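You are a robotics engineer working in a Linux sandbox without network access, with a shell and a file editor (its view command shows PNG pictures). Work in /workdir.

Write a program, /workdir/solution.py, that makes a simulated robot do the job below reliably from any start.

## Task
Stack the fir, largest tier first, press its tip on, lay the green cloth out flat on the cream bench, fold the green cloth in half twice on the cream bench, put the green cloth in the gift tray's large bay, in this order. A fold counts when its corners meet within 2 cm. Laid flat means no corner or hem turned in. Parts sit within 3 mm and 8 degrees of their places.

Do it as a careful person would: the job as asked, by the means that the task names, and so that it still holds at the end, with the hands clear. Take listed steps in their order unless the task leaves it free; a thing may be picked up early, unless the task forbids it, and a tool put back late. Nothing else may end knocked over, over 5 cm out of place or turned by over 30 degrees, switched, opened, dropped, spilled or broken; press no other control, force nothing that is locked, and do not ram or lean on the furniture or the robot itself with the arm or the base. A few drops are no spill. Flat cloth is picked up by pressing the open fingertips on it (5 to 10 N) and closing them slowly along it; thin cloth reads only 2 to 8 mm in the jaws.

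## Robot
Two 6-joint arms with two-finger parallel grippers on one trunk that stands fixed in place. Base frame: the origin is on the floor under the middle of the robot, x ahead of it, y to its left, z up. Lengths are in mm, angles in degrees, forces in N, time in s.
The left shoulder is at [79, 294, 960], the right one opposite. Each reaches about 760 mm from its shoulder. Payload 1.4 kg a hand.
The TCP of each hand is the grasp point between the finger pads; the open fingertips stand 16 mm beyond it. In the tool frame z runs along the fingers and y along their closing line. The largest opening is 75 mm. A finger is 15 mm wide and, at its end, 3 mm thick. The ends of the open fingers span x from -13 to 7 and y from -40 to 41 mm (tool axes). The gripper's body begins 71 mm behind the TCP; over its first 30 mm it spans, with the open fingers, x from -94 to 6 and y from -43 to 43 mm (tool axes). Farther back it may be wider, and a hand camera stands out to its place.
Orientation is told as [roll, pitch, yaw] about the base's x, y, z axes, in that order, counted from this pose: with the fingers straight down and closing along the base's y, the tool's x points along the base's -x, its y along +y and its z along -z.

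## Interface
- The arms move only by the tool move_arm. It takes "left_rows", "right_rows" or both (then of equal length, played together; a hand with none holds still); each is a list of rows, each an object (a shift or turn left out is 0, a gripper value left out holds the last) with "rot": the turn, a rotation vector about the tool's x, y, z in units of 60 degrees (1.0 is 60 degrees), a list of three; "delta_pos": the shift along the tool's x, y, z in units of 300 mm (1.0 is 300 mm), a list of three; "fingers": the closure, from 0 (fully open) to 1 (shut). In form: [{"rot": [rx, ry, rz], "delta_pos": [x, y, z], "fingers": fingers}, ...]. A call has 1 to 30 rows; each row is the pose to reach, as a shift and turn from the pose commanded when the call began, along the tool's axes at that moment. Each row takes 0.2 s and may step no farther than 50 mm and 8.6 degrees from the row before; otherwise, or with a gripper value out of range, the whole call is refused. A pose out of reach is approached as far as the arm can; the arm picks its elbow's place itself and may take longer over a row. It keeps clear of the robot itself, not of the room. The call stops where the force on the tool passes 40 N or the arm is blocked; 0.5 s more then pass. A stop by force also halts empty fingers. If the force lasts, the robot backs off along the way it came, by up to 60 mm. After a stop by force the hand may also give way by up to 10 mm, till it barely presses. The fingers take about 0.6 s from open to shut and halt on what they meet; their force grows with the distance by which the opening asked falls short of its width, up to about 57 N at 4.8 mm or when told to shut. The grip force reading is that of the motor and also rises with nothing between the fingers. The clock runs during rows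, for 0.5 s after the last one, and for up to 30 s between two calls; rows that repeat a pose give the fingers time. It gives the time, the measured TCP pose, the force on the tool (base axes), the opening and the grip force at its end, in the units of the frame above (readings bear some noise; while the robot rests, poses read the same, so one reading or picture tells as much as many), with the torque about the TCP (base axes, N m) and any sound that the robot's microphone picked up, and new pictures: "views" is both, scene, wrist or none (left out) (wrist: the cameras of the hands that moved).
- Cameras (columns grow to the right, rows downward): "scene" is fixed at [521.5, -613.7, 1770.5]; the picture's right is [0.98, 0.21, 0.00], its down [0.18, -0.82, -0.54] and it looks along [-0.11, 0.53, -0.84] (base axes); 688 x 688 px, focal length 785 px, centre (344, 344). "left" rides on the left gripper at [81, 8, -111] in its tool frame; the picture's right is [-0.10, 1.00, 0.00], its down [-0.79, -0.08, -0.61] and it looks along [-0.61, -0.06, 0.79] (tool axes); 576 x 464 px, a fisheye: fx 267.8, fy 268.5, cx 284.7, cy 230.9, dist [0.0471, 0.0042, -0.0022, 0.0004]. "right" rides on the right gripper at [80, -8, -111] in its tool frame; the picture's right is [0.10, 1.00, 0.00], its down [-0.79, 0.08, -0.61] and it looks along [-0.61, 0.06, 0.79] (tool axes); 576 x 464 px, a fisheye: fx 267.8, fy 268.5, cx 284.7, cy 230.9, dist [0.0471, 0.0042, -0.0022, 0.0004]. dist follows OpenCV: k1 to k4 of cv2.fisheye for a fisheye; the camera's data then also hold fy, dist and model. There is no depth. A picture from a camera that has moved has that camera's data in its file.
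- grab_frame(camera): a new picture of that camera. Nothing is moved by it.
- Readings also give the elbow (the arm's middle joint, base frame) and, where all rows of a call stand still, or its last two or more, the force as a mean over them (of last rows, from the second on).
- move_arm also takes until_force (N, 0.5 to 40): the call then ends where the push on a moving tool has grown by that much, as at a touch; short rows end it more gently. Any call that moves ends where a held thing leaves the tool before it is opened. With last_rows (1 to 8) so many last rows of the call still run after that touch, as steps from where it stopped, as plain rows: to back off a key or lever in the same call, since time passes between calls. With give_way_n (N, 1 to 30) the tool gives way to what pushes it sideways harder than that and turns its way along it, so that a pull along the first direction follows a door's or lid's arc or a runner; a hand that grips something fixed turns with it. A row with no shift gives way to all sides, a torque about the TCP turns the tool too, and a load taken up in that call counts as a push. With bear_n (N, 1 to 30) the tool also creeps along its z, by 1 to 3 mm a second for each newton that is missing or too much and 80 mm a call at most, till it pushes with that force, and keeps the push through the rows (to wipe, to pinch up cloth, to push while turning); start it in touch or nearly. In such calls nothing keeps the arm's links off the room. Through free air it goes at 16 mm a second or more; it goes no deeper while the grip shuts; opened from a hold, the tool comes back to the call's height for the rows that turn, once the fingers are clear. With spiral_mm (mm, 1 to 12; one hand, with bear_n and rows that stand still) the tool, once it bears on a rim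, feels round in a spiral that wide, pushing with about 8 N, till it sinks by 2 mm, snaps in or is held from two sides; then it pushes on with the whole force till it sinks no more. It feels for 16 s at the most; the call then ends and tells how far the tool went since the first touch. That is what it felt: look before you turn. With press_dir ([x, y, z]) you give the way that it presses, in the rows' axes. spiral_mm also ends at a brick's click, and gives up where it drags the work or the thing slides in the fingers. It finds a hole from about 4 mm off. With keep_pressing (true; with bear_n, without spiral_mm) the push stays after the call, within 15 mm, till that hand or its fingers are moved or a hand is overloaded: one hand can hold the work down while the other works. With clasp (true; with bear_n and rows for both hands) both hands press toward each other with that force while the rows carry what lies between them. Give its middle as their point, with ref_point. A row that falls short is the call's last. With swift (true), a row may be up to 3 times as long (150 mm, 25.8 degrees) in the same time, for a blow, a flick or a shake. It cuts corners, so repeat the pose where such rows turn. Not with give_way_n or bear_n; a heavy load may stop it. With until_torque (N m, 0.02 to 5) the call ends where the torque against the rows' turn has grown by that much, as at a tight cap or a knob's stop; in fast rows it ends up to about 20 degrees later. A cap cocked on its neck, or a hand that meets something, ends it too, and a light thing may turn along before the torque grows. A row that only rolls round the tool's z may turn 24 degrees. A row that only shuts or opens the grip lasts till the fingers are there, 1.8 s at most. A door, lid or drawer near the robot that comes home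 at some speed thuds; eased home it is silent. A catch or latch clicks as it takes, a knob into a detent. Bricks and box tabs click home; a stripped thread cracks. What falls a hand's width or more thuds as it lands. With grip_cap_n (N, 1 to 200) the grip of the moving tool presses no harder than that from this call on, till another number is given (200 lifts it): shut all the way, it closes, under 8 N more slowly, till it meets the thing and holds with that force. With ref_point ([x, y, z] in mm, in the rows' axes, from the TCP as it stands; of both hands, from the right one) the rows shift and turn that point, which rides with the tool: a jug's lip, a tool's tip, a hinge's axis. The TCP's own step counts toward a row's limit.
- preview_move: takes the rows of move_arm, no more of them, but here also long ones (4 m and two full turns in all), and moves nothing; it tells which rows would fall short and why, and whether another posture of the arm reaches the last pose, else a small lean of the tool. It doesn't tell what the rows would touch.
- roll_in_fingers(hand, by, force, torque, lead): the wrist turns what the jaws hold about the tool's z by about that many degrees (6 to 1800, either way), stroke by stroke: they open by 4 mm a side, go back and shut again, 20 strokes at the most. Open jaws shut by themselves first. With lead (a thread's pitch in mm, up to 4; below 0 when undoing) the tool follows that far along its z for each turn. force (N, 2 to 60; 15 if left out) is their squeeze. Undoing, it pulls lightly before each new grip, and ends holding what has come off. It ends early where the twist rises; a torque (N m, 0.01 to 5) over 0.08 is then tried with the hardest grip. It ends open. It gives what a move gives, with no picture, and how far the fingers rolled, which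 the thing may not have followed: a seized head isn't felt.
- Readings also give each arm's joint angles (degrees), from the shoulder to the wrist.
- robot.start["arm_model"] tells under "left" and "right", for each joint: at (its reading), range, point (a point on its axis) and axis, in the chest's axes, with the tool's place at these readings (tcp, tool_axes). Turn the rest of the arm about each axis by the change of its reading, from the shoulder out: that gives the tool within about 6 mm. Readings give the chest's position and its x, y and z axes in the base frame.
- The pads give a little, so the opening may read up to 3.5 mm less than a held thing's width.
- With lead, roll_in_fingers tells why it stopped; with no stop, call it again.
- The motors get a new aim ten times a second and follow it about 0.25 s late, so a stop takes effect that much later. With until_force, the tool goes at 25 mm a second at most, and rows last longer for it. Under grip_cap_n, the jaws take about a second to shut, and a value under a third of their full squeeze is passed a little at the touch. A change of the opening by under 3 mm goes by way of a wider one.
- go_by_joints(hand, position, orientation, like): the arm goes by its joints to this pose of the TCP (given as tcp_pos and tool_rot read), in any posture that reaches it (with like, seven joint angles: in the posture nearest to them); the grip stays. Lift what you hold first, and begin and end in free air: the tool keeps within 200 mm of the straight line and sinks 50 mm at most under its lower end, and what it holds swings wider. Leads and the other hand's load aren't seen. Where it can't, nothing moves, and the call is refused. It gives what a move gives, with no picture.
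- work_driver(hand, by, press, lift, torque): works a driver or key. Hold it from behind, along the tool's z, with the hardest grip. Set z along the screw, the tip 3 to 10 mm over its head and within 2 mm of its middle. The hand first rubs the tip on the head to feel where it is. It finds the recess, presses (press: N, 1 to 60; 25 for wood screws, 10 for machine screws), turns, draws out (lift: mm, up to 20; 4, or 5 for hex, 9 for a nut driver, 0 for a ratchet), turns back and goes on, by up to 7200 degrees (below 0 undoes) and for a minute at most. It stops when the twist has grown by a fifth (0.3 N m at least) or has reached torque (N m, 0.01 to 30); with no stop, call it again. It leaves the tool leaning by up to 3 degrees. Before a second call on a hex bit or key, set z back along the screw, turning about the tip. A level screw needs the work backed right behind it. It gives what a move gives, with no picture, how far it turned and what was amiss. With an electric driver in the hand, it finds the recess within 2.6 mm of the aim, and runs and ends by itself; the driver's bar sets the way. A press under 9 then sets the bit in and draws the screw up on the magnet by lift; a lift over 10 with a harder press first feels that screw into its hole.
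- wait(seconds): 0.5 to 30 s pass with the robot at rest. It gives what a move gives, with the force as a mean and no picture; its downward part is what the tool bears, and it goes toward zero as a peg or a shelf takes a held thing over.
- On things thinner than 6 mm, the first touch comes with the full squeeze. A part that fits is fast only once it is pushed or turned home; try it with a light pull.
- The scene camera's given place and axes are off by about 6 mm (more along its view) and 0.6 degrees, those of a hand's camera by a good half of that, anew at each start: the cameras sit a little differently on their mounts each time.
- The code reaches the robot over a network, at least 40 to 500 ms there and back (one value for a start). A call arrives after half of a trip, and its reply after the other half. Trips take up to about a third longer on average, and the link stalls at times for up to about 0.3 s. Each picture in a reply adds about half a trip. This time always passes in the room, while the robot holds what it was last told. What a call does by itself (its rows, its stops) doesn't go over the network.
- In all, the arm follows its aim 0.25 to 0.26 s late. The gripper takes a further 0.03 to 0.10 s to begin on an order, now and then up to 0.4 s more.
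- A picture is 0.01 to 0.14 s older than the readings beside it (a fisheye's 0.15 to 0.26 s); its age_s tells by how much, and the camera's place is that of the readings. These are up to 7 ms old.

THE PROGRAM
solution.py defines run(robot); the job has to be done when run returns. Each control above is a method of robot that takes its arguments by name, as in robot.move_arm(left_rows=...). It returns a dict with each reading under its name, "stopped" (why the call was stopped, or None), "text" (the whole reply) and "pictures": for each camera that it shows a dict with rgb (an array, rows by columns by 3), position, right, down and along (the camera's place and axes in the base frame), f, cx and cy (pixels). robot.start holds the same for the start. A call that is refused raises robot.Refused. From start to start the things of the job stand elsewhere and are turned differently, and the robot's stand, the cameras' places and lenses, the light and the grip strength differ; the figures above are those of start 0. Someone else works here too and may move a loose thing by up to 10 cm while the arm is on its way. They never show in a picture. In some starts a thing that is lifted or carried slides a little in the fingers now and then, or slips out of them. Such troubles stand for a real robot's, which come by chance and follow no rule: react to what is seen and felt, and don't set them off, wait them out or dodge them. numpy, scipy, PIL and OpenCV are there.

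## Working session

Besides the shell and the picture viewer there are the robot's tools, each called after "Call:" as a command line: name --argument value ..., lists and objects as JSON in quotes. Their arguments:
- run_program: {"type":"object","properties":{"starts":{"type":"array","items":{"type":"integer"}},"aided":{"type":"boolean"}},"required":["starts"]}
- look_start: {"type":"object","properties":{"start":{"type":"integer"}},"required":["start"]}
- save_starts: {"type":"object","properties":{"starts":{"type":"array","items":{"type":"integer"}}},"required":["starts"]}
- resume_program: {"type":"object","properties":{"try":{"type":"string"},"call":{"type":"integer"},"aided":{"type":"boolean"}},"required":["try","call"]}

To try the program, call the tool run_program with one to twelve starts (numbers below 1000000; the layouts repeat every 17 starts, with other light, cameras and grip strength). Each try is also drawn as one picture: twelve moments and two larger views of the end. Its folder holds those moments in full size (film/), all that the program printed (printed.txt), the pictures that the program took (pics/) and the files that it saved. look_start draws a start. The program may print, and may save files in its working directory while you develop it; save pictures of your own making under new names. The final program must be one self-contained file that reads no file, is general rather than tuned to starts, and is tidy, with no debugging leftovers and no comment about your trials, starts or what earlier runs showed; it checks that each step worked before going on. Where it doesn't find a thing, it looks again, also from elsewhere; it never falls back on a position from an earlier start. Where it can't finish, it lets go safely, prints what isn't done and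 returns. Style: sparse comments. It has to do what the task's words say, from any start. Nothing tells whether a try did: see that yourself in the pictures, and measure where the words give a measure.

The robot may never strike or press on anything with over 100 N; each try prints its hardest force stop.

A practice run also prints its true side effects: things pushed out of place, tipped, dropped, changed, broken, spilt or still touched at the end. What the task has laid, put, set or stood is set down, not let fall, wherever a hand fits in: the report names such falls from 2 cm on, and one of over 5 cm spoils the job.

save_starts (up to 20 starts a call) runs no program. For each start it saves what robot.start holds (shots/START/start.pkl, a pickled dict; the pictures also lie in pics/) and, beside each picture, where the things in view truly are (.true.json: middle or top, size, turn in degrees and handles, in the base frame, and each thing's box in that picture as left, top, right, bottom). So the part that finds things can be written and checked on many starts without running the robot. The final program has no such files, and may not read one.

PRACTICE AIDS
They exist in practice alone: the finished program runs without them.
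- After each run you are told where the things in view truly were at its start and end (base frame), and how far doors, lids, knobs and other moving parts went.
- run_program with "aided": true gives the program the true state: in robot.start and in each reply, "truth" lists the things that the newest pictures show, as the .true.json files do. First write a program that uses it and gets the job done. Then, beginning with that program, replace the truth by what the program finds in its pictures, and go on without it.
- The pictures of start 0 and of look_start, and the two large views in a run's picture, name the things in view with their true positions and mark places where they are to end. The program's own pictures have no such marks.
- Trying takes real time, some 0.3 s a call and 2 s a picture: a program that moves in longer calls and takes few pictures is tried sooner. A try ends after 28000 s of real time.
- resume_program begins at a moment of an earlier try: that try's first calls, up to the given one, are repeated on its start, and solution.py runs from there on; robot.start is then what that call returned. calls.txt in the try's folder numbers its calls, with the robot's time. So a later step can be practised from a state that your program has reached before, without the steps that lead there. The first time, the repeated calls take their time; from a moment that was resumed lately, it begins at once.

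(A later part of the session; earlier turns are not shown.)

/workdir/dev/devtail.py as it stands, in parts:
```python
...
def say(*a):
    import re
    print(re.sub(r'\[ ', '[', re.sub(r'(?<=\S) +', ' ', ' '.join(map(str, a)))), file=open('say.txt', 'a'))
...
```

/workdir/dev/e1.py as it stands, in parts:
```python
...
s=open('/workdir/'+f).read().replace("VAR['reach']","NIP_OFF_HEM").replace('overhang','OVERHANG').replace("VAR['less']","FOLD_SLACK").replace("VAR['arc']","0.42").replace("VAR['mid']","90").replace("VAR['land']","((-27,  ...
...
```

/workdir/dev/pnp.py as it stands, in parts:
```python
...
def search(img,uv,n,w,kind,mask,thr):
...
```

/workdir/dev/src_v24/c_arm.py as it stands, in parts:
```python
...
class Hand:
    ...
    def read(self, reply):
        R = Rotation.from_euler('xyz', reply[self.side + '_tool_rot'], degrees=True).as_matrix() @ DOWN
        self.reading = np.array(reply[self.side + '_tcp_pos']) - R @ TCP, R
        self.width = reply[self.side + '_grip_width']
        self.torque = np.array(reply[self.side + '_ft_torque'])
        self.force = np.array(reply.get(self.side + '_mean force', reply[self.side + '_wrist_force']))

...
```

Call:
run_program --starts '[220,221,222,223,224,225,227,228,229,230,231,232]' --aided true

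```text
start 220: the program ran to its end; ended at 524 s after 255 calls; force stops 0; side effects: none; picture: runs/067_start220/film.png
truly, at the start (base frame, mm): largest fir tier middle [330.0, -145.0, 748.0], turned 59.0 degrees; large fir tier middle [505.0, -100.0, 748.0], turned -123.0 degrees; middle fir tier middle [244.0, -79.0, 748.0], turned -62.0 degrees; small fir tier middle [335.0, -59.0, 748.0], turned 7.0 degrees; smallest fir tier middle [427.0, -69.0, 748.0], turned -146.0 degrees; fir tip middle [202.0, -183.0, 755.0], turned -64.0 degrees; green cloth middle [446.0, 168.0, 742.0], its own corners [[269.0, 287.0, 741.0], [523.0, 149.0, 742.0], [640.0, 70.0, 741.0], [491.0, 201.0, 741.0]], 64% lying open; cream bench top [457.0, -45.0, 740.0], turned -90.0 degrees; gift tray's large bay top [432.0, -340.0, 745.0], turned -90.0 degrees; fir tree foot middle [267.0, -290.0, 809.0], turned -90.0 degrees; gift tray middle [382.0, -340.0, 755.0], turned -90.0 degrees
truly, at the end (base frame, mm): largest fir tier middle [268.0, -290.0, 787.0], turned 32.0 degrees; large fir tier middle [268.0, -290.0, 804.0], turned 165.0 degrees; middle fir tier middle [268.0, -290.0, 821.0], turned -89.0 degrees; small fir tier middle [268.0, -290.0, 838.0], turned -41.0 degrees; smallest fir tier middle [268.0, -290.0, 855.0], turned 156.0 degrees; fir tip middle [267.0, -290.0, 880.0], turned -29.0 degrees; green cloth middle [439.0, -333.0, 748.0], its own corners [[369.0, -243.0, 746.0], [367.0, -245.0, 746.0], [371.0, -244.0, 748.0], [367.0, -249.0, 749.0]], 27% lying open; cream bench top [457.0, -45.0, 740.0], turned -90.0 degrees; gift tray's large bay top [432.0, -340.0, 745.0], turned -90.0 degrees; fir tree foot middle [267.0, -290.0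, 809.0], turned -90.0 degrees; gift tray middle [382.0, -340.0, 755.0], turned -90.0 degrees

start 221: the program ran to its end; ended at 660 s after 306 calls; force stops 0; side effects: none; picture: runs/067_start221/film.png
truly, at the start (base frame, mm): largest fir tier middle [271.0, 13.0, 748.0], turned 148.0 degrees; large fir tier middle [526.0, -23.0, 748.0], turned -95.0 degrees; middle fir tier middle [359.0, 57.0, 748.0], turned -61.0 degrees; small fir tier middle [607.0, -57.0, 748.0], turned -74.0 degrees; smallest fir tier middle [395.0, -84.0, 748.0], turned -167.0 degrees; fir tip middle [454.0, -74.0, 755.0], turned 111.0 degrees; green cloth middle [484.0, 314.0, 742.0], its own corners [[339.0, 469.0, 741.0], [555.0, 278.0, 742.0], [652.0, 175.0, 741.0], [537.0, 334.0, 741.0]], 65% lying open; cream bench top [507.0, 55.0, 740.0], turned -90.0 degrees; gift tray's large bay top [482.0, -240.0, 745.0], turned -90.0 degrees; fir tree foot middle [317.0, -190.0, 809.0], turned -90.0 degrees; gift tray middle [432.0, -240.0, 755.0], turned -90.0 degrees
truly, at the end (base frame, mm): largest fir tier middle [318.0, -193.0, 787.0], turned 107.0 degrees; large fir tier middle [318.0, -193.0, 804.0], turned -151.0 degrees; middle fir tier middle [318.0, -193.0, 821.0], turned -115.0 degrees; small fir tier middle [318.0, -193.0, 838.0], turned -143.0 degrees; smallest fir tier middle [318.0, -193.0, 855.0], turned 162.0 degrees; fir tip middle [317.0, -193.0, 880.0], turned 74.0 degrees; green cloth middle [492.0, -242.0, 748.0], its own corners [[428.0, -145.0, 746.0], [426.0, -148.0, 746.0], [428.0, -149.0, 748.0], [423.0, -155.0, 749.0]], 27% lying open; cream bench top [507.0, 55.0, 740.0], turned -90.0 degrees; gift tray's large bay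 top [482.0, -240.0, 745.0], turned -90.0 degrees; fir tree foot middle [318.0, -193.0, 809.0], turned -90.0 degrees; gift tray middle [432.0, -240.0, 755.0], turned -90.0 degrees

start 222: the program ran to its end; ended at 582 s after 269 calls; force stops 0; side effects: none; picture: runs/067_start222/film.png
truly, at the start (base frame, mm): largest fir tier middle [375.0, -70.0, 748.0], turned -91.0 degrees; large fir tier middle [572.0, -104.0, 748.0], turned 12.0 degrees; middle fir tier middle [238.0, -157.0, 748.0], turned -81.0 degrees; small fir tier middle [218.0, -70.0, 748.0], turned -119.0 degrees; smallest fir tier middle [432.0, -144.0, 748.0], turned -145.0 degrees; fir tip middle [357.0, -156.0, 755.0], turned 7.0 degrees; green cloth middle [472.0, 143.0, 742.0], its own corners [[288.0, 251.0, 741.0], [550.0, 129.0, 742.0], [672.0, 55.0, 741.0], [516.0, 178.0, 741.0]], 65% lying open; cream bench top [457.0, -45.0, 740.0], turned -90.0 degrees; gift tray's large bay top [432.0, -340.0, 745.0], turned -90.0 degrees; fir tree foot middle [267.0, -290.0, 809.0], turned -90.0 degrees; gift tray middle [382.0, -340.0, 755.0], turned -90.0 degrees
truly, at the end (base frame, mm): largest fir tier middle [268.0, -289.0, 787.0], turned -142.0 degrees; large fir tier middle [268.0, -289.0, 804.0], turned -65.0 degrees; middle fir tier middle [268.0, -289.0, 821.0], turned -79.0 degrees; small fir tier middle [268.0, -289.0, 838.0], turned -101.0 degrees; smallest fir tier middle [268.0, -289.0, 855.0], turned 176.0 degrees; fir tip middle [268.0, -289.0, 880.0], turned -14.0 degrees; green cloth middle [439.0, -343.0, 748.0], its own corners [[370.0, -249.0, 746.0], [369.0, -251.0, 746.0], [372.0, -253.0, 748.0], [367.0, -261.0, 749.0]], 26% lying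 open; cream bench top [457.0, -45.0, 740.0], turned -90.0 degrees; gift tray's large bay top [432.0, -340.0, 745.0], turned -90.0 degrees; fir tree foot middle [268.0, -289.0, 809.0], turned -89.0 degrees; gift tray middle [382.0, -340.0, 755.0], turned -90.0 degrees

start 223: the program ran to its end; ended at 614 s after 281 calls; force stops 0; side effects: none; picture: runs/067_start223/film.png
truly, at the start (base frame, mm): largest fir tier middle [478.0, -87.0, 748.0], turned 127.0 degrees; large fir tier middle [691.0, -71.0, 748.0], turned -129.0 degrees; middle fir tier middle [393.0, -137.0, 748.0], turned 168.0 degrees; small fir tier middle [556.0, -177.0, 748.0], turned -100.0 degrees; smallest fir tier middle [566.0, -78.0, 748.0], turned 65.0 degrees; fir tip middle [331.0, -121.0, 755.0], turned -26.0 degrees; green cloth middle [519.0, 178.0, 742.0], its own corners [[338.0, 290.0, 741.0], [597.0, 162.0, 742.0], [717.0, 88.0, 741.0], [563.0, 213.0, 741.0]], 65% lying open; cream bench top [557.0, -45.0, 740.0], turned -90.0 degrees; gift tray's large bay top [532.0, -340.0, 745.0], turned -90.0 degrees; fir tree foot middle [367.0, -290.0, 809.0], turned -90.0 degrees; gift tray middle [482.0, -340.0, 755.0], turned -90.0 degrees
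truly, at the end (base frame, mm): largest fir tier middle [368.0, -289.0, 787.0], turned 79.0 degrees; large fir tier middle [368.0, -289.0, 804.0], turned 174.0 degrees; middle fir tier middle [368.0, -289.0, 821.0], turned -117.0 degrees; small fir tier middle [368.0, -290.0, 838.0], turned -153.0 degrees; smallest fir tier middle [368.0, -290.0, 855.0], turned 0.0 degrees; fir tip middle [368.0, -290.0, 880.0], turned -40.0 degrees; green cloth middle [535.0, -325.0, 748.0], its own corners [[470.0, -229.0, 746.0], [470.0, -231.0, 747.0], [471.0, -233.0, 748.0], [466.0, -240.0, 749.0]], 27% lying open; cream bench top [557.0, -45.0, 740.0], turned -90.0 degrees; gift tray's large bay top [532.0, -340.0, 745.0], turned -90.0 degrees; fir tree foot middle [367.0, -290.0, 809.0], turned -90.0 degrees; gift tray middle [482.0, -340.0, 755.0], turned -90.0 degrees

start 224: the program ran to its end; ended at 604 s after 296 calls; force stops 0; side effects: none; picture: runs/067_start224/film.png
truly, at the start (base frame, mm): largest fir tier middle [432.0, -137.0, 748.0], turned -89.0 degrees; large fir tier middle [564.0, -148.0, 748.0], turned -126.0 degrees; middle fir tier middle [327.0, -132.0, 748.0], turned 52.0 degrees; small fir tier middle [583.0, -225.0, 748.0], turned -55.0 degrees; smallest fir tier middle [685.0, -131.0, 748.0], turned 111.0 degrees; fir tip middle [463.0, -201.0, 755.0], turned -3.0 degrees; green cloth middle [538.0, 130.0, 742.0], its own corners [[334.0, 189.0, 741.0], [617.0, 135.0, 742.0], [753.0, 97.0, 741.0], [573.0, 173.0, 741.0]], 65% lying open; cream bench top [557.0, -95.0, 740.0], turned -90.0 degrees; gift tray's large bay top [532.0, -390.0, 745.0], turned -90.0 degrees; fir tree foot middle [367.0, -340.0,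 809.0], turned -90.0 degrees; gift tray middle [482.0, -390.0, 755.0], turned -90.0 degrees
truly, at the end (base frame, mm): largest fir tier middle [366.0, -343.0, 787.0], turned -131.0 degrees; large fir tier middle [366.0, -343.0, 804.0], turned 158.0 degrees; middle fir tier middle [366.0, -343.0, 821.0], turned 21.0 degrees; small fir tier middle [366.0, -343.0, 838.0], turned -120.0 degrees; smallest fir tier middle [366.0, -342.0, 855.0], turned 29.0 degrees; fir tip middle [366.0, -342.0, 880.0], turned -35.0 degrees; green cloth middle [549.0, -397.0, 748.0], its own corners [[496.0, -292.0, 746.0], [494.0, -296.0, 746.0], [495.0, -299.0, 747.0], [492.0, -304.0, 750.0]], 27% lying open; cream bench top [557.0, -95.0, 740.0], turned -90.0 degrees; gift tray's large bay top [532.0, -390.0, 745.0], turned -90.0 degrees; fir tree foot middle [366.0, -342.0, 809.0], turned -90.0 degrees; gift tray middle [482.0, -390.0, 755.0], turned -90.0 degrees

start 225: the program ran to its end; ended at 654 s after 297 calls; force stops 0; side effects: none; picture: runs/067_start225/film.png
truly, at the start (base frame, mm): largest fir tier middle [334.0, -164.0, 748.0], turned -70.0 degrees; large fir tier middle [597.0, -58.0, 748.0], turned 154.0 degrees; middle fir tier middle [245.0, -145.0, 748.0], turned 63.0 degrees; small fir tier middle [486.0, -80.0, 748.0], turned 93.0 degrees; smallest fir tier middle [414.0, -61.0, 748.0], turned -105.0 degrees; fir tip middle [256.0, -76.0, 755.0], turned 159.0 degrees; green cloth middle [432.0, 202.0, 742.0], its own corners [[277.0, 347.0, 741.0], [506.0, 171.0, 742.0], [609.0, 76.0, 741.0], [483.0, 227.0, 741.0]], 65% lying open; cream bench top [457.0, -45.0, 740.0], turned -90.0 degrees; gift tray's large bay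 top [432.0, -340.0, 745.0], turned -90.0 degrees; fir tree foot middle [267.0, -290.0, 809.0], turned -90.0 degrees; gift tray middle [382.0, -340.0, 755.0], turned -90.0 degrees
truly, at the end (base frame, mm): largest fir tier middle [266.0, -291.0, 787.0], turned -106.0 degrees; large fir tier middle [266.0, -291.0, 804.0], turned 78.0 degrees; middle fir tier middle [266.0, -291.0, 821.0], turned 113.0 degrees; small fir tier middle [266.0, -291.0, 838.0], turned 17.0 degrees; smallest fir tier middle [267.0, -291.0, 855.0], turned -160.0 degrees; fir tip middle [266.0, -291.0, 880.0], turned 121.0 degrees; green cloth middle [438.0, -332.0, 748.0], its own corners [[367.0, -241.0, 746.0], [365.0, -244.0, 746.0], [371.0, -242.0, 749.0], [365.0, -249.0, 749.0]], 26% lying open; cream bench top [457.0, -45.0, 740.0], turned -90.0 degrees; gift tray's large bay top [432.0, -340.0, 745.0], turned -90.0 degrees; fir tree foot middle [266.0, -291.0, 809.0], turned -90.0 degrees; gift tray middle [382.0, -340.0, 755.0], turned -90.0 degrees

start 227: the program ran to its end; ended at 595 s after 278 calls; force stops 0; side effects: none; picture: runs/067_start227/film.png
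truly, at the start (base frame, mm): largest fir tier middle [322.0, -98.0, 748.0], turned 154.0 degrees; large fir tier middle [421.0, -122.0, 748.0], turned -50.0 degrees; middle fir tier middle [262.0, -177.0, 748.0], turned -172.0 degrees; small fir tier middle [394.0, -227.0, 748.0], turned 60.0 degrees; smallest fir tier middle [479.0, -220.0, 748.0], turned 55.0 degrees; fir tip middle [537.0, -111.0, 755.0], turned -38.0 degrees; green cloth middle [386.0, 126.0, 742.0], its own corners [[197.0, 222.0, 741.0], [466.0, 116.0, 742.0], [591.0, 53.0, 741.0], [427.0, 164.0, 741.0]], 65% lying open; cream bench top [457.0, -95.0, 740.0], turned -90.0 degrees; gift tray's large bay top [432.0, -390.0, 745.0], turned -90.0 degrees; fir tree foot middle [267.0, -340.0, 809.0], turned -90.0 degrees; gift tray middle [382.0, -390.0, 755.0], turned -90.0 degrees
truly, at the end (base frame, mm): largest fir tier middle [268.0, -343.0, 787.0], turned 104.0 degrees; large fir tier middle [268.0, -343.0, 804.0], turned -109.0 degrees; middle fir tier middle [268.0, -343.0, 821.0], turned 144.0 degrees; small fir tier middle [268.0, -343.0, 838.0], turned 35.0 degrees; smallest fir tier middle [268.0, -343.0, 855.0], turned -8.0 degrees; fir tip middle [267.0, -343.0, 880.0], turned -121.0 degrees; green cloth middle [443.0, -382.0, 748.0], its own corners [[376.0, -288.0, 746.0], [373.0, -291.0, 746.0], [380.0, -290.0, 748.0], [374.0, -297.0, 752.0]], 26% lying open; cream bench top [457.0, -95.0, 740.0], turned -90.0 degrees; gift tray's large bay top [432.0, -390.0, 745.0], turned -90.0 degrees; fir tree foot middle [267.0, -343.0, 809.0], turned -90.0 degrees; gift tray middle [382.0, -390.0, 755.0], turned -90.0 degrees

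start 228: the program ran to its end; ended at 456 s after 203 calls; force stops 0; side effects: none; picture: runs/067_start228/film.png
truly, at the start (base frame, mm): largest fir tier middle [641.0, -30.0, 748.0], turned -56.0 degrees; large fir tier middle [544.0, 17.0, 748.0], turned 99.0 degrees; middle fir tier middle [354.0, -75.0, 748.0], turned 154.0 degrees; small fir tier middle [446.0, 55.0, 748.0], turned 50.0 degrees; smallest fir tier middle [513.0, -57.0, 748.0], turned 66.0 degrees; fir tip middle [325.0, 54.0, 755.0], turned -18.0 degrees; green cloth middle [519.0, 316.0, 742.0], its own corners [[353.0, 448.0, 741.0], [595.0, 290.0, 742.0], [705.0, 203.0, 741.0], [567.0, 345.0, 741.0]], 65% lying open; cream bench top [557.0, 55.0, 740.0], turned -90.0 degrees; gift tray's large bay top [532.0, -240.0, 745.0], turned -90.0 degrees; fir tree foot middle [367.0, -190.0, 809.0], turned -90.0 degrees; gift tray middle [482.0, -240.0, 755.0], turned -90.0 degrees
truly, at the end (base frame, mm): largest fir tier middle [372.0, -175.0, 787.0], turned -34.0 degrees; large fir tier middle [372.0, -175.0, 804.0], turned 72.0 degrees; middle fir tier middle [373.0, -175.0, 821.0], turned 151.0 degrees; small fir tier middle [373.0, -175.0, 838.0], turned -149.0 degrees; smallest fir tier middle [373.0, -175.0, 855.0], turned 20.0 degrees; fir tip middle [342.0, -228.0, 753.0], turned 71.0 degrees; green cloth middle [519.0, 316.0, 742.0], its own corners [[353.0, 448.0, 741.0], [595.0, 290.0, 742.0], [705.0, 203.0, 741.0], [567.0, 345.0, 741.0]], 65% lying open; cream bench top [557.0, 55.0, 740.0], turned -90.0 degrees; gift tray's large bay top [532.0, -239.0, 745.0], turned -90.0 degrees; fir tree foot middle [373.0, -174.0, 809.0], turned -85.0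 degrees; gift tray middle [482.0, -239.0, 755.0], turned -90.0 degrees
Stopped, since the fallen tip is out of reach. Not done: stack the fir and press its tip on, lay the cloth flat, fold it once, fold it again, put it in the large bay.

start 229: the program ran to its end; ended at 610 s after 276 calls; force stops 0; side effects: none; picture: runs/067_start229/film.png
truly, at the start (base frame, mm): largest fir tier middle [301.0, -116.0, 748.0], turned -109.0 degrees; large fir tier middle [508.0, -49.0, 748.0], turned 95.0 degrees; middle fir tier middle [414.0, -72.0, 748.0], turned 128.0 degrees; small fir tier middle [339.0, 7.0, 748.0], turned 163.0 degrees; smallest fir tier middle [234.0, -13.0, 748.0], turned -100.0 degrees; fir tip middle [421.0, -3.0, 755.0], turned -134.0 degrees; green cloth middle [438.0, 216.0, 742.0], its own corners [[271.0, 347.0, 741.0], [514.0, 191.0, 742.0], [626.0, 105.0, 741.0], [486.0, 245.0, 741.0]], 65% lying open; cream bench top [457.0, 5.0, 740.0], turned -90.0 degrees; gift tray's large bay top [432.0, -290.0, 745.0], turned -90.0 degrees; fir tree foot middle [267.0, -240.0, 809.0], turned -90.0 degrees; gift tray middle [382.0, -290.0, 755.0], turned -90.0 degrees
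truly, at the end (base frame, mm): largest fir tier middle [268.0, -241.0, 787.0], turned -121.0 degrees; large fir tier middle [267.0, -241.0, 804.0], turned -119.0 degrees; middle fir tier middle [267.0, -240.0, 821.0], turned 110.0 degrees; small fir tier middle [267.0, -240.0, 838.0], turned 110.0 degrees; smallest fir tier middle [266.0, -240.0, 855.0], turned -65.0 degrees; fir tip middle [267.0, -240.0, 880.0], turned 161.0 degrees; green cloth middle [434.0, -290.0, 748.0], its own corners [[362.0, -201.0, 746.0], [360.0, -202.0, 746.0], [362.0, -203.0, 748.0], [358.0, -209.0, 749.0]], 27% lying open; cream bench top [457.0, 5.0, 740.0], turned -90.0 degrees; gift tray's large bay top [432.0, -290.0, 745.0], turned -90.0 degrees; fir tree foot middle [267.0, -240.0, 809.0], turned -90.0 degrees; gift tray middle [382.0, -290.0, 755.0], turned -90.0 degrees

start 230: the program ran to its end; ended at 606 s after 290 calls; force stops 0; side effects: none; picture: runs/067_start230/film.png
truly, at the start (base frame, mm): largest fir tier middle [274.0, -114.0, 748.0], turned -19.0 degrees; large fir tier middle [567.0, -85.0, 748.0], turned 95.0 degrees; middle fir tier middle [229.0, 69.0, 748.0], turned -93.0 degrees; small fir tier middle [452.0, -54.0, 748.0], turned 97.0 degrees; smallest fir tier middle [372.0, -100.0, 748.0], turned 77.0 degrees; fir tip middle [452.0, 3.0, 755.0], turned 105.0 degrees; green cloth middle [462.0, 218.0, 742.0], its own corners [[297.0, 351.0, 741.0], [538.0, 192.0, 742.0], [648.0, 104.0, 741.0], [511.0, 246.0, 741.0]], 65% lying open; cream bench top [507.0, 5.0, 740.0], turned -90.0 degrees; gift tray's large bay top [482.0, -290.0, 745.0], turned -90.0 degrees; fir tree foot middle [317.0, -240.0, 809.0], turned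 -90.0 degrees; gift tray middle [432.0, -290.0, 755.0], turned -90.0 degrees
truly, at the end (base frame, mm): largest fir tier middle [317.0, -242.0, 787.0], turned -52.0 degrees; large fir tier middle [317.0, -242.0, 804.0], turned 75.0 degrees; middle fir tier middle [317.0, -242.0, 821.0], turned -39.0 degrees; small fir tier middle [317.0, -242.0, 838.0], turned -154.0 degrees; smallest fir tier middle [317.0, -242.0, 855.0], turned 56.0 degrees; fir tip middle [317.0, -242.0, 879.0], turned 38.0 degrees; green cloth middle [486.0, -288.0, 748.0], its own corners [[420.0, -194.0, 746.0], [419.0, -195.0, 746.0], [419.0, -198.0, 748.0], [412.0, -204.0, 748.0]], 27% lying open; cream bench top [507.0, 5.0, 740.0], turned -90.0 degrees; gift tray's large bay top [482.0, -290.0, 745.0], turned -90.0 degrees; fir tree foot middle [317.0, -242.0, 809.0], turned -90.0 degrees; gift tray middle [432.0, -290.0, 755.0], turned -90.0 degrees

start 231: the program ran to its end; ended at 686 s after 309 calls; force stops 0; side effects: none; picture: runs/067_start231/film.png
truly, at the start (base frame, mm): largest fir tier middle [305.0, -36.0, 748.0], turned -11.0 degrees; large fir tier middle [604.0, 63.0, 748.0], turned 107.0 degrees; middle fir tier middle [206.0, 28.0, 748.0], turned -92.0 degrees; small fir tier middle [394.0, 55.0, 748.0], turned -117.0 degrees; smallest fir tier middle [381.0, -61.0, 748.0], turned 118.0 degrees; fir tip middle [279.0, 42.0, 755.0], turned 130.0 degrees; green cloth middle [427.0, 270.0, 742.0], its own corners [[229.0, 348.0, 741.0], [507.0, 268.0, 742.0], [638.0, 217.0, 741.0], [465.0, 310.0, 741.0]], 65% lying open; cream bench top [457.0, 55.0, 740.0], turned -90.0 degrees; gift tray's large bay top [432.0, -240.0,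 745.0], turned -90.0 degrees; fir tree foot middle [267.0, -190.0, 809.0], turned -90.0 degrees; gift tray middle [382.0, -240.0, 755.0], turned -90.0 degrees
truly, at the end (base frame, mm): largest fir tier middle [267.0, -191.0, 787.0], turned -41.0 degrees; large fir tier middle [267.0, -192.0, 804.0], turned 33.0 degrees; middle fir tier middle [267.0, -192.0, 821.0], turned -32.0 degrees; small fir tier middle [267.0, -192.0, 838.0], turned 164.0 degrees; smallest fir tier middle [267.0, -192.0, 855.0], turned 88.0 degrees; fir tip middle [267.0, -192.0, 880.0], turned 99.0 degrees; green cloth middle [432.0, -238.0, 748.0], its own corners [[357.0, -150.0, 746.0], [355.0, -152.0, 746.0], [360.0, -150.0, 748.0], [357.0, -158.0, 749.0]], 27% lying open; cream bench top [457.0, 55.0, 740.0], turned -90.0 degrees; gift tray's large bay top [432.0, -240.0, 745.0], turned -90.0 degrees; fir tree foot middle [267.0, -191.0, 809.0], turned -89.0 degrees; gift tray middle [382.0, -240.0, 755.0], turned -90.0 degrees

start 232: the program ran to its end; ended at 614 s after 276 calls; force stops 0; side effects: none; picture: runs/067_start232/film.png
truly, at the start (base frame, mm): largest fir tier middle [266.0, -36.0, 748.0], turned 132.0 degrees; large fir tier middle [360.0, -103.0, 748.0], turned -87.0 degrees; middle fir tier middle [615.0, -72.0, 748.0], turned 130.0 degrees; small fir tier middle [507.0, -109.0, 748.0], turned -55.0 degrees; smallest fir tier middle [513.0, -31.0, 748.0], turned 56.0 degrees; fir tip middle [370.0, -17.0, 755.0], turned 168.0 degrees; green cloth middle [514.0, 241.0, 742.0], its own corners [[328.0, 344.0, 741.0], [593.0, 229.0, 742.0], [717.0, 161.0, 741.0], [556.0, 278.0, 741.0]], 65% lying open; cream bench top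 [507.0, 5.0, 740.0], turned -90.0 degrees; gift tray's large bay top [482.0, -290.0, 745.0], turned -90.0 degrees; fir tree foot middle [317.0, -240.0, 809.0], turned -90.0 degrees; gift tray middle [432.0, -290.0, 755.0], turned -90.0 degrees
truly, at the end (base frame, mm): largest fir tier middle [317.0, -239.0, 787.0], turned 103.0 degrees; large fir tier middle [317.0, -239.0, 804.0], turned -95.0 degrees; middle fir tier middle [317.0, -239.0, 821.0], turned 6.0 degrees; small fir tier middle [317.0, -239.0, 838.0], turned -126.0 degrees; smallest fir tier middle [317.0, -239.0, 855.0], turned -10.0 degrees; fir tip middle [317.0, -239.0, 879.0], turned 119.0 degrees; green cloth middle [493.0, -294.0, 748.0], its own corners [[427.0, -197.0, 746.0], [427.0, -200.0, 747.0], [428.0, -202.0, 748.0], [425.0, -209.0, 749.0]], 26% lying open; cream bench top [507.0, 5.0, 740.0], turned -90.0 degrees; gift tray's large bay top [482.0, -290.0, 745.0], turned -90.0 degrees; fir tree foot middle [317.0, -239.0, 809.0], turned -89.0 degrees; gift tray middle [432.0, -290.0, 755.0], turned -90.0 degrees
```

```bash
cd /workdir; python3 dev/rep.py 67 220; cat dev/room_slab.txt; grep -v "glance\|off \[" runs/067_start228/say.txt | sed -n '/pick tip/,$p' | cut -c1-200; grep -n "left the\|SLIP\|rescue\|LOCATED" runs/067_start228/say.txt | cut -c1-200
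```

```text
220 |b [0.64] |d S [0.66] [0.94] |d S [0.94] [1.0 z14] |f w1.8/1.9 [1,6] chk-2+3,4 |g [3,6] [3,3] w2.1 <9> chk+2+2,6 |p <9> <8> w2.0 <6> chk+0-1,5
221 |b [0.65] |d S [0.65] [0.94] |d S [0.89] S [0.89] S [0.92] S [0.92] [1.0 z11] |f w1.9/1.9 [2,5] chk-1+4,4 |g [4,5] [3,3] w2.2 <8> chk+0+1,5 |p <10> <11> w2.4 <11> chk+3+0,6
222 |b miss [0.65] |d S [0.66] [0.94] |d S [0.9] [0.99 z10] |f w1.7/1.7 [0,3] chk-1+2,4 |g [1,2] w2.0 <9> chk+5+0,16 |p <10> <11> w3.1 <12> chk+0+0,7
223 |b [0.65] |d S [0.65] [0.96 z11] |d S [0.89] [1.0 z9] |f w1.6/1.9 [0,2] chk-2+3,4 |g [1,3] [1,2] w2.2 <9> chk+3+1,5 |p <8> <9> w1.4 <12> chk+0+0,4
224 |b miss [0.65] |d S [0.64] [0.97 z17] |d S [0.9] [1.0 z4] |f w1.9/1.9 [2,6] chk-2+1,3 |g [3,6] [4,5] [3,4] w2.1 <13> chk+2+1,6 |p <15> <16> w3.5 <13> chk+2-1,6
225 |b [0.65] |d S [0.65] [0.94] |d S [0.85] [1.0 z10] |f w2.0/2.0 [5,5] chk-5+4,3 |g [5,5] w2.0 <13> chk+3+4,5 |p <13> <12> w2.0 <9> chk+0-1,6
227 |b [0.65] |d S [0.65] [0.95] |d S [0.91] [1.0 z12] |f w1.8/1.8 [3,6] chk-2+2,3 |g [4,5] [3,4] w2.1 <9> chk+0+1,6 |p <9> <11> w3.0 <10> chk+3+0,5
228 |b miss RAKE RESCUE
229 |b [0.65] |d S [0.65] [0.95] |d S [0.9] [1.0 z2] |f w1.9/1.9 [2,1] chk-1+3,3 |g [2,2] [1,2] w2.1 <6> chk+2+0,5 |p <6> w2.1 <9> chk+0+0,6
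230 |b [0.65] |d S [0.65] [0.96 z13] |d S [0.88] [1.0 z4] |f w1.8/2.0 [1,1] chk-1+0,2 |g [1,1] w2.2 <12> chk+5+4,18 |p <15> <14> w2.0 <13> chk-1-3,7
231 |b [0.65] |d S [0.65] [0.94] |d S [0.83] [0.98 z20] stretch22 True [1.0 z7] |f w1.7/2.0 [3,6] chk-2+2,4 |g [3,5] [3,6] w2.0 <10> chk+3+1,5 |p <9> w2.0 <9> chk+0+0,7
232 |b [0.65] |d S [0.66] [0.96 z15] |d S [0.89] [1.0 z10] |f w1.7/1.7 [3,4] chk-1+4,2 |g [3,4] [3,3] w2.0 <7> chk+0+0,6 |p <9> <10> w2.9 <12> chk+1+1,7
pick tip right [327.4 54.7] [0. 21. 133.]
  . 149 r t 311.4 n 20 [330.4 53.3 789.6] e [0.6 1.3 -0.1] F [-0.5 -0.3 0.2] w 74.6 
   spots [([328.6, 57.5], 13.1)]
  . 150 r t 313.6 n 1 [331.4 55.1 781.9] e [0.3 0.3 1.3] F [0.3 0.1 0.9] w 45.6 
  . 151 r t 315.3 n 4 [332.7 55.9 752.1] e [1.7 1.1 0.6] F [-0.2 -0.2 1. ] w 45.6 
  . 152 r t 317.1 n 4 [329.8 54.9 742.9] e [1.6 -0.2 0.6] F [-0.2 -0.9 0.5] w 45.6 
  . 153 r t 318.6 n 3 [330.1 54.8 742.2] e [1.9 -0.2 1.3] F [-0.4 0.1 3.1] w 45.6 
  . 154 r t 320.3 n 3 [329.2 53. 742.3] e [1. -2.2 1.3] F [-0.8 -1.3 1.9] w 23.2 
  . 155 r t 322.1 n 4 [330.8 55. 787.9] e [-0.3 0.2 -1.7] F [0.5 -0.4 0.1] w 23.2 
  . 156 r t 325.4 n 11 [374. -147.4 889. ] e [2.1 -1.4 -2.5] F [1.8 1.7 -0.2] w 23.2 
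   held [-5.1 -0. 3. ] [-0.4 1. -0.2] 0.89
   post top [370.5 -191.1] from [371.6 -190.2] 0.3 0.8333333333333334 0.32
  . 157 r t 328.5 n 9 [369.3 -193.2 881.9] e [-1.7 1.4 -1.8] F [1.1 0.6 0. ] w 23.2 
  . 158 r t 329.9 n 1 [370.8 -193.3 882.2] e [-1.4 2.3 -1.4] F [-1.3 -1.2 -0.2] w 23.2 
  . 159 r t 331.0 n 1 [371.2 -193.7 882.6] e [-1.1 2.9 -0.9] F [-0.1 0. -0.6] w 23.2 
  . 160 r t 332.2 n 1 [371.7 -194.7 882.9] e [-0.3 2.5 -0.6] F [0. 0.4 -1.3] w 23.2 
  . 161 r t 333.4 n 1 [371.7 -194.7 883.1] e [0.4 2.4 -0.4] F [0.8 0.9 0.9] w 23.2 
  . 162 r t 334.5 n 1 [370.4 -194.6 883.5] e [-0.3 2.4 -0. ] F [0.9 1.4 -0.2] w 23.2 
  . 163 r t 336.7 n 6 [370.3 -197.7 874.9] e [-0.5 -0.9 3.3] F [-0.1 1.6 5.3] w 23.2 
  . 164 r t 338.8 n 6 [370.8 -196.5 872.8] e [0. -7.5 7.8] F [-1. 0.4 10.1] w 23.2 
  . 165 r t 340.8 n 5 [370.8 -196.1 872.4] e [0.2 -13.9 12. ] F [1.1 0.9 12.9] w 23.2 
  . 166 r t 342.9 n 5 [370.2 -195.1 872.1] e [-0.2 -19.3 16.4] F [-0.6 -1.2 13.4] w 23.2 
  . 167 r t 344.8 n 5 [370.1 -194.9 871.4] e [-0.5 -24.9 20.3] F [1.1 0.3 19.2] w 23.2 
  . 168 r t 346.8 n 5 [370.3 -195.5 870.6] e [-0.6 -31.2 24.2] F [0.3 -0. 22.5] w 23.2 
  . 169 r t 348.7 n 5 [369.8 -195.3 869.8] e [-1.3 -37.1 28.1] F [0.8 0.2 27. ] w 23.2 
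  . 170 r t 350.6 n 5 [368.8 -195.6 869. ] e [-3. -43.3 31.8] F [1. 0.2 28.7] w 23.2 
  . 171 r t 352.6 n 5 [368.2 -195.6 866.5] e [-4.9 -49.4 34. ] F [0.1 -0.7 31.5] w 23.2 
  . 172 r t 353.9 n 2 [369.8 -199.4 874. ] e [-1.5 -5.2 7.4] F [1.5 4.7 7.6] w 23.2 
  . 173 r t 355.4 n 2 [370.3 -195.1 869.7] e [-0.7 -0.6 3.2] F [0. 0.7 1.6] w 46.2 {'heard': 'thud'}
  . 174 r t 356.8 n 2 [369.7 -194.2 912.5] e [-1.3 0.3 -0.2] F [0.8 0. -1. ] w 46.2 
  . 175 r t 360.4 n 13 [361.4 -300.7 983.8] e [1.4 -0.7 -1.4] F [1.2 0.6 -0.5] w 46.2 
   seated -0.11967852
   tray fit 1.0 1.0
   tray [-0.2 -0.4 0. ]
   spots []
  . 178 r t 367.8 n 11 [397.6 -19.9 938.1] e [-2.6 2.7 -1.9] F [-0.8 -0.5 -0.1] w 75.0 
   spots []
  . 179 r t 370.6 n 7 [301.9 -140.6 937.6] e [1.7 2. -2.4] F [0.9 0.5 0.3] w 75.0 
   spots [([349.3, -247.1], 11.8)]
survey [370.5 -191.1] {'tip': array([349.3, -247.1])}
rake right [339.4 -276.4 741. ] [359.5 -232.8 741. ] 5
  . 180 r t 379.8 n 21 [335.6 -276. 783.4] e [-3.9 0.4 -1.6] F [0.6 -0. -0.6] w 0.0 
   spots []
  . 181 r t 382.5 n 5 [337.3 -274.8 748.5] e [-2.1 1.6 0.5] F [0.1 0. 1.4] w 0.0 
  . 182 r t 384.4 n 4 [337.7 -276.1 742.7] e [-1.5 2.3 2.6] F [-2.6 -0.6 10.1] w 0.0 
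  . 183 r t 385.9 n 3 [337.7 -275.7 743.1] e [-1.6 2.8 -0.1] F [-1.4 -0.3 1.9] w 0.0 
  . 184 r t 387.4 n 3 [337.7 -276.2 743. ] e [-1.5 2.3 0.5] F [-2. 0.2 3.8] w 0.0 
  . 185 r t 390.9 n 13 [346.1 -254.8 742.7] e [-14.1 -21.1 -2.4] F [-3.5 -12. 23.4] w 0.0 
  . 186 r t 392.6 n 3 [355.3 -238.7 782. ] e [-0.9 1.5 -2.9] F [-0.6 0. -1.4] w 0.0 
  . 187 r t 395.7 n 11 [360.6 -300.8 983.3] e [0.5 -0.8 -1.6] F [-0.6 -0.3 -0.2] w 0.0 
   tray fit 1.0 1.0
   tray [0.4 1.2 -0.1]
   spots []
  . 189 r t 402.7 n 11 [398.5 -21. 939.9] e [-1.8 1.6 -0. ] F [-1.9 -1.2 -0.9] w 75.0 
   spots []
  . 190 r t 405.5 n 7 [300.1 -140. 939.9] e [-0.1 2.6 0.1] F [1.4 1.1 0.6] w 75.0 
   spots [([350.1, -227.1], 17.7)]
  . 191 r t 408.5 n 8 [416.6 -272.8 939.2] e [-3.6 -0.2 -0.7] F [1.4 -0.1 0.5] w 75.0 
   spots []
  . 192 r t 411.4 n 7 [255.5 -389.8 984.2] e [0.6 1.2 -0.8] F [1.1 -0.6 1.3] w 75.0 
  . 193 l t 415.4 n 15 [412.7 197.9 983.5] e [2.7 -2.1 3.5] F [-2. -0.2 -1.1] w 75.0 
  . 194 l t 418.1 n 7 [381.3 142. 899.4] e [1.3 1.9 -0.7] F [1.8 -0.6 -0.2] w 75.0 
  . 195 l t 420.5 n 5 [379.8 118.5 940.5] e [-0.2 1. 0.5] F [-1.6 0.9 -0.5] w 75.0 
   spots []
  . 196 l t 424.4 n 9 [379.1 336.9 939.6] e [-1. -0.5 -0.4] F [1.5 0.6 0.3] w 75.0 
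   spots []
survey [370.5 -191.1] {}
rescue tip [370.5 -191.1]
  . 197 l t 427.9 n 5 [255.7 390.9 983.7] e [0.8 0.1 -1.3] F [-0.5 -0.7 -1.3] w 75.0 
  . 198 r t 433.2 n 21 [343.4 -135.6 950.3] e [-2. -0.2 -0. ] F [-0.3 -0.1 0.2] w 75.0 
  . 199 r t 439.8 n 26 [335.3 -50.5 834.5] e [-0.9 -0.3 -0.6] F [-0.7 -0.6 0.2] w 75.0 
  . 200 r t 443.3 n 11 [233.5 -139.9 900.1] e [-0.5 -0.1 0. ] F [1.3 1. 0.5] w 75.0 
  . 201 r t 447.2 n 13 [294.4 -275.5 899.1] e [-1. 1.3 -0.9] F [0.7 -0.1 0.2] w 75.0 
  . 202 r t 450.2 n 8 [394. -304.8 899.2] e [-0.1 -0.1 -0.7] F [-1.5 -0. -0.6] w 75.0 
   fallen 2 [(31, 36, 111), (31, 36, 114), (35, 40, 87), (38, 43, 19), (39, 44, 147), (39, 44, 232)]
LOCATED [383.9 -168.4 780.5] 111 (array([346.1, -228. , 753. ]), 116)
  . 203 r t 455.7 n 16 [255.8 -390.1 982.9] e [0.9 0.9 -2. ] F [-0.6 -0.4 -0.8] w 75.0 
cpu 39.33713381
314:rescue tip [370.5 -191.1]
327:LOCATED [383.9 -168.4 780.5] 111 (array([346.1, -228. , 753. ]), 116)
```

View /workdir/runs/067_start228/film.png

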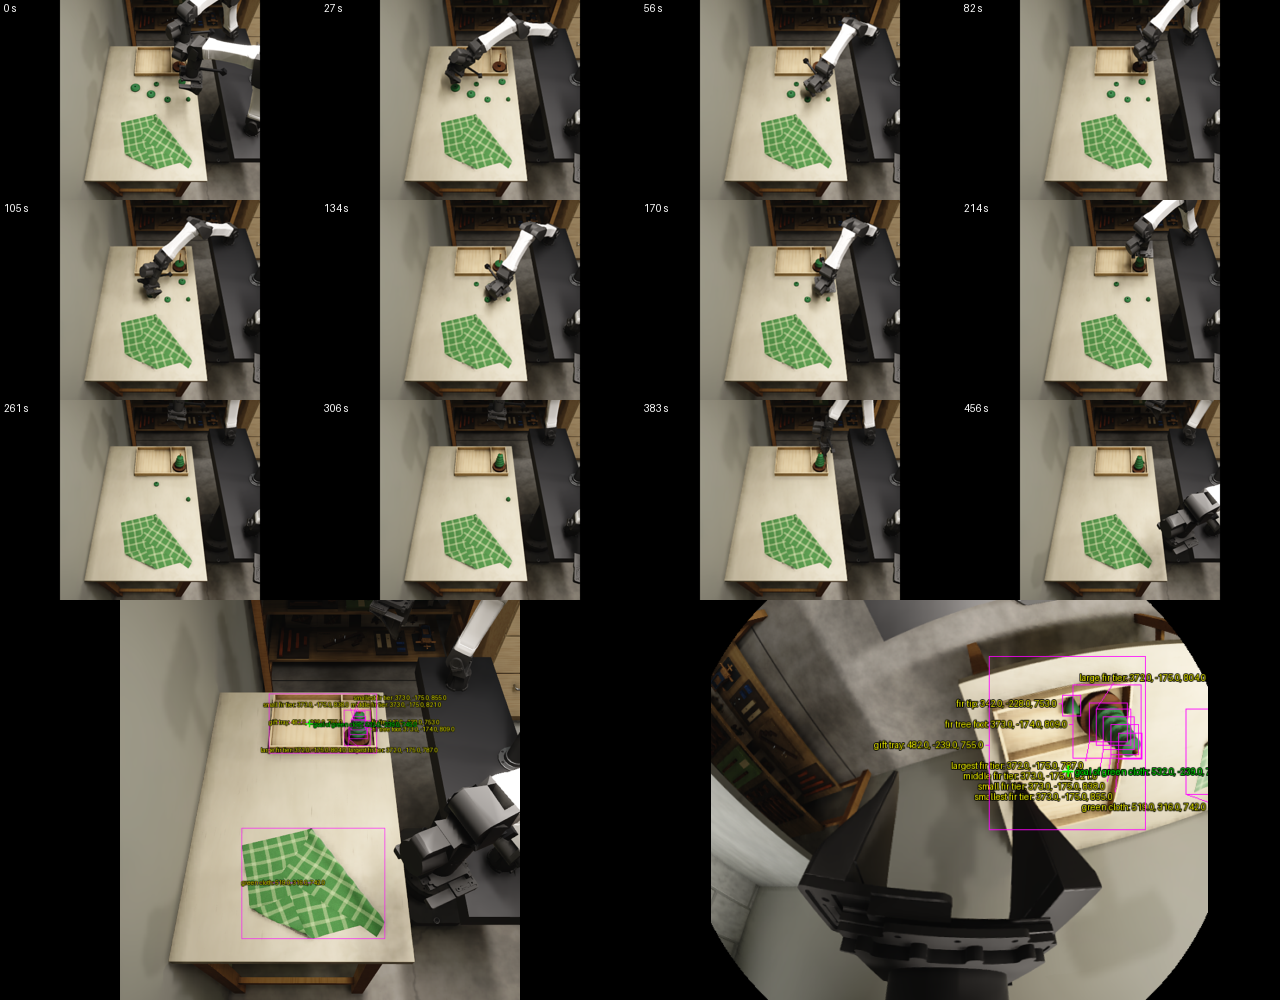

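```bash
cd /workdir; cat > dev/an36.py <<'EOF'
import glob,re,sys,numpy as np
np.set_printoptions(precision=1,suppress=True,linewidth=200)
num=lambda s:[float(x) for x in re.findall(r'-?\d+\.?\d*',s)]
rows=[]
for run in sys.argv[1:]:
  for d in sorted(glob.glob(f'runs/{int(run):03d}_start*')):
    T=open(d+'/say.txt').read()
    if 'pick tip' not in T: continue
    L=T[T.index('pick tip'):].split('STEP')[0].split('\n')
    for i,l in enumerate(L):
      if l.startswith('   off') :
        k=next((k for k in (i+1,i+2) if re.search(r' n 6 ',L[k]) and not L[k+1].startswith('   off')),None)
        if k is None or (k==i+2 and L[i+1].startswith('   off')): continue
        seq=[]
        for x in L[k:]:
            if not x.startswith('  .'): break
            v=num(x[3:])
            if v[12]>30 or v[5]>885: break
            seq.append((v[5],v[11],'snap' in x))
        rows.append((d[5:],seq))
from collections import Counter
print(len(rows),Counter(next((k for k,s in enumerate(q) if s[2]),None) for _,q in rows))
ok=[q for _,q in rows if any(s[2] for s in q)]
for k in range(4):
    A=np.array([q[k][:2] for q in ok if len(q)>k+1 and not any(s[2] for s in q[:k+1])]); print(k,len(A),A.mean(0),A.std(0),A.min(0),A.max(0))
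A=np.array([next(s[:2] for s in q if s[2]) for q in ok]); print('snap',A.mean(0),A.std(0),A.min(0),A.max(0))
for n,q in rows:
    if not any(s[2] for s in q[:5]): print(n,' '.join(f"{z:.0f}/{f:.0f}{'*'*s}" for z,f,s in q))
EOF
python3 dev/an36.py 41 46 53 54 55 58 59 60 63 64 65 66 67
```

```text
151 Counter({3: 103, 2: 31, 4: 14, 1: 2, None: 1})
0 150 [873.3   2.8] [0.7 1.2] [871.4   0.6] [876.7   7.8]
1 148 [870.1   6.1] [0.6 1. ] [867.8   1.9] [871.4   8. ]
2 117 [868.    6.4] [0.8 0.7] [865.4   4.7] [869.6   7.9]
3 14 [865.9   6.2] [0.9 0.5] [862.9   5.3] [867.    7.2]
snap [865.3   7. ] [1.4 1.6] [860.6   4.5] [872.6  13.4]
067_start228 875/5 873/10 872/13 872/13 871/19 871/22 870/27 869/29 866/32 874/8
```

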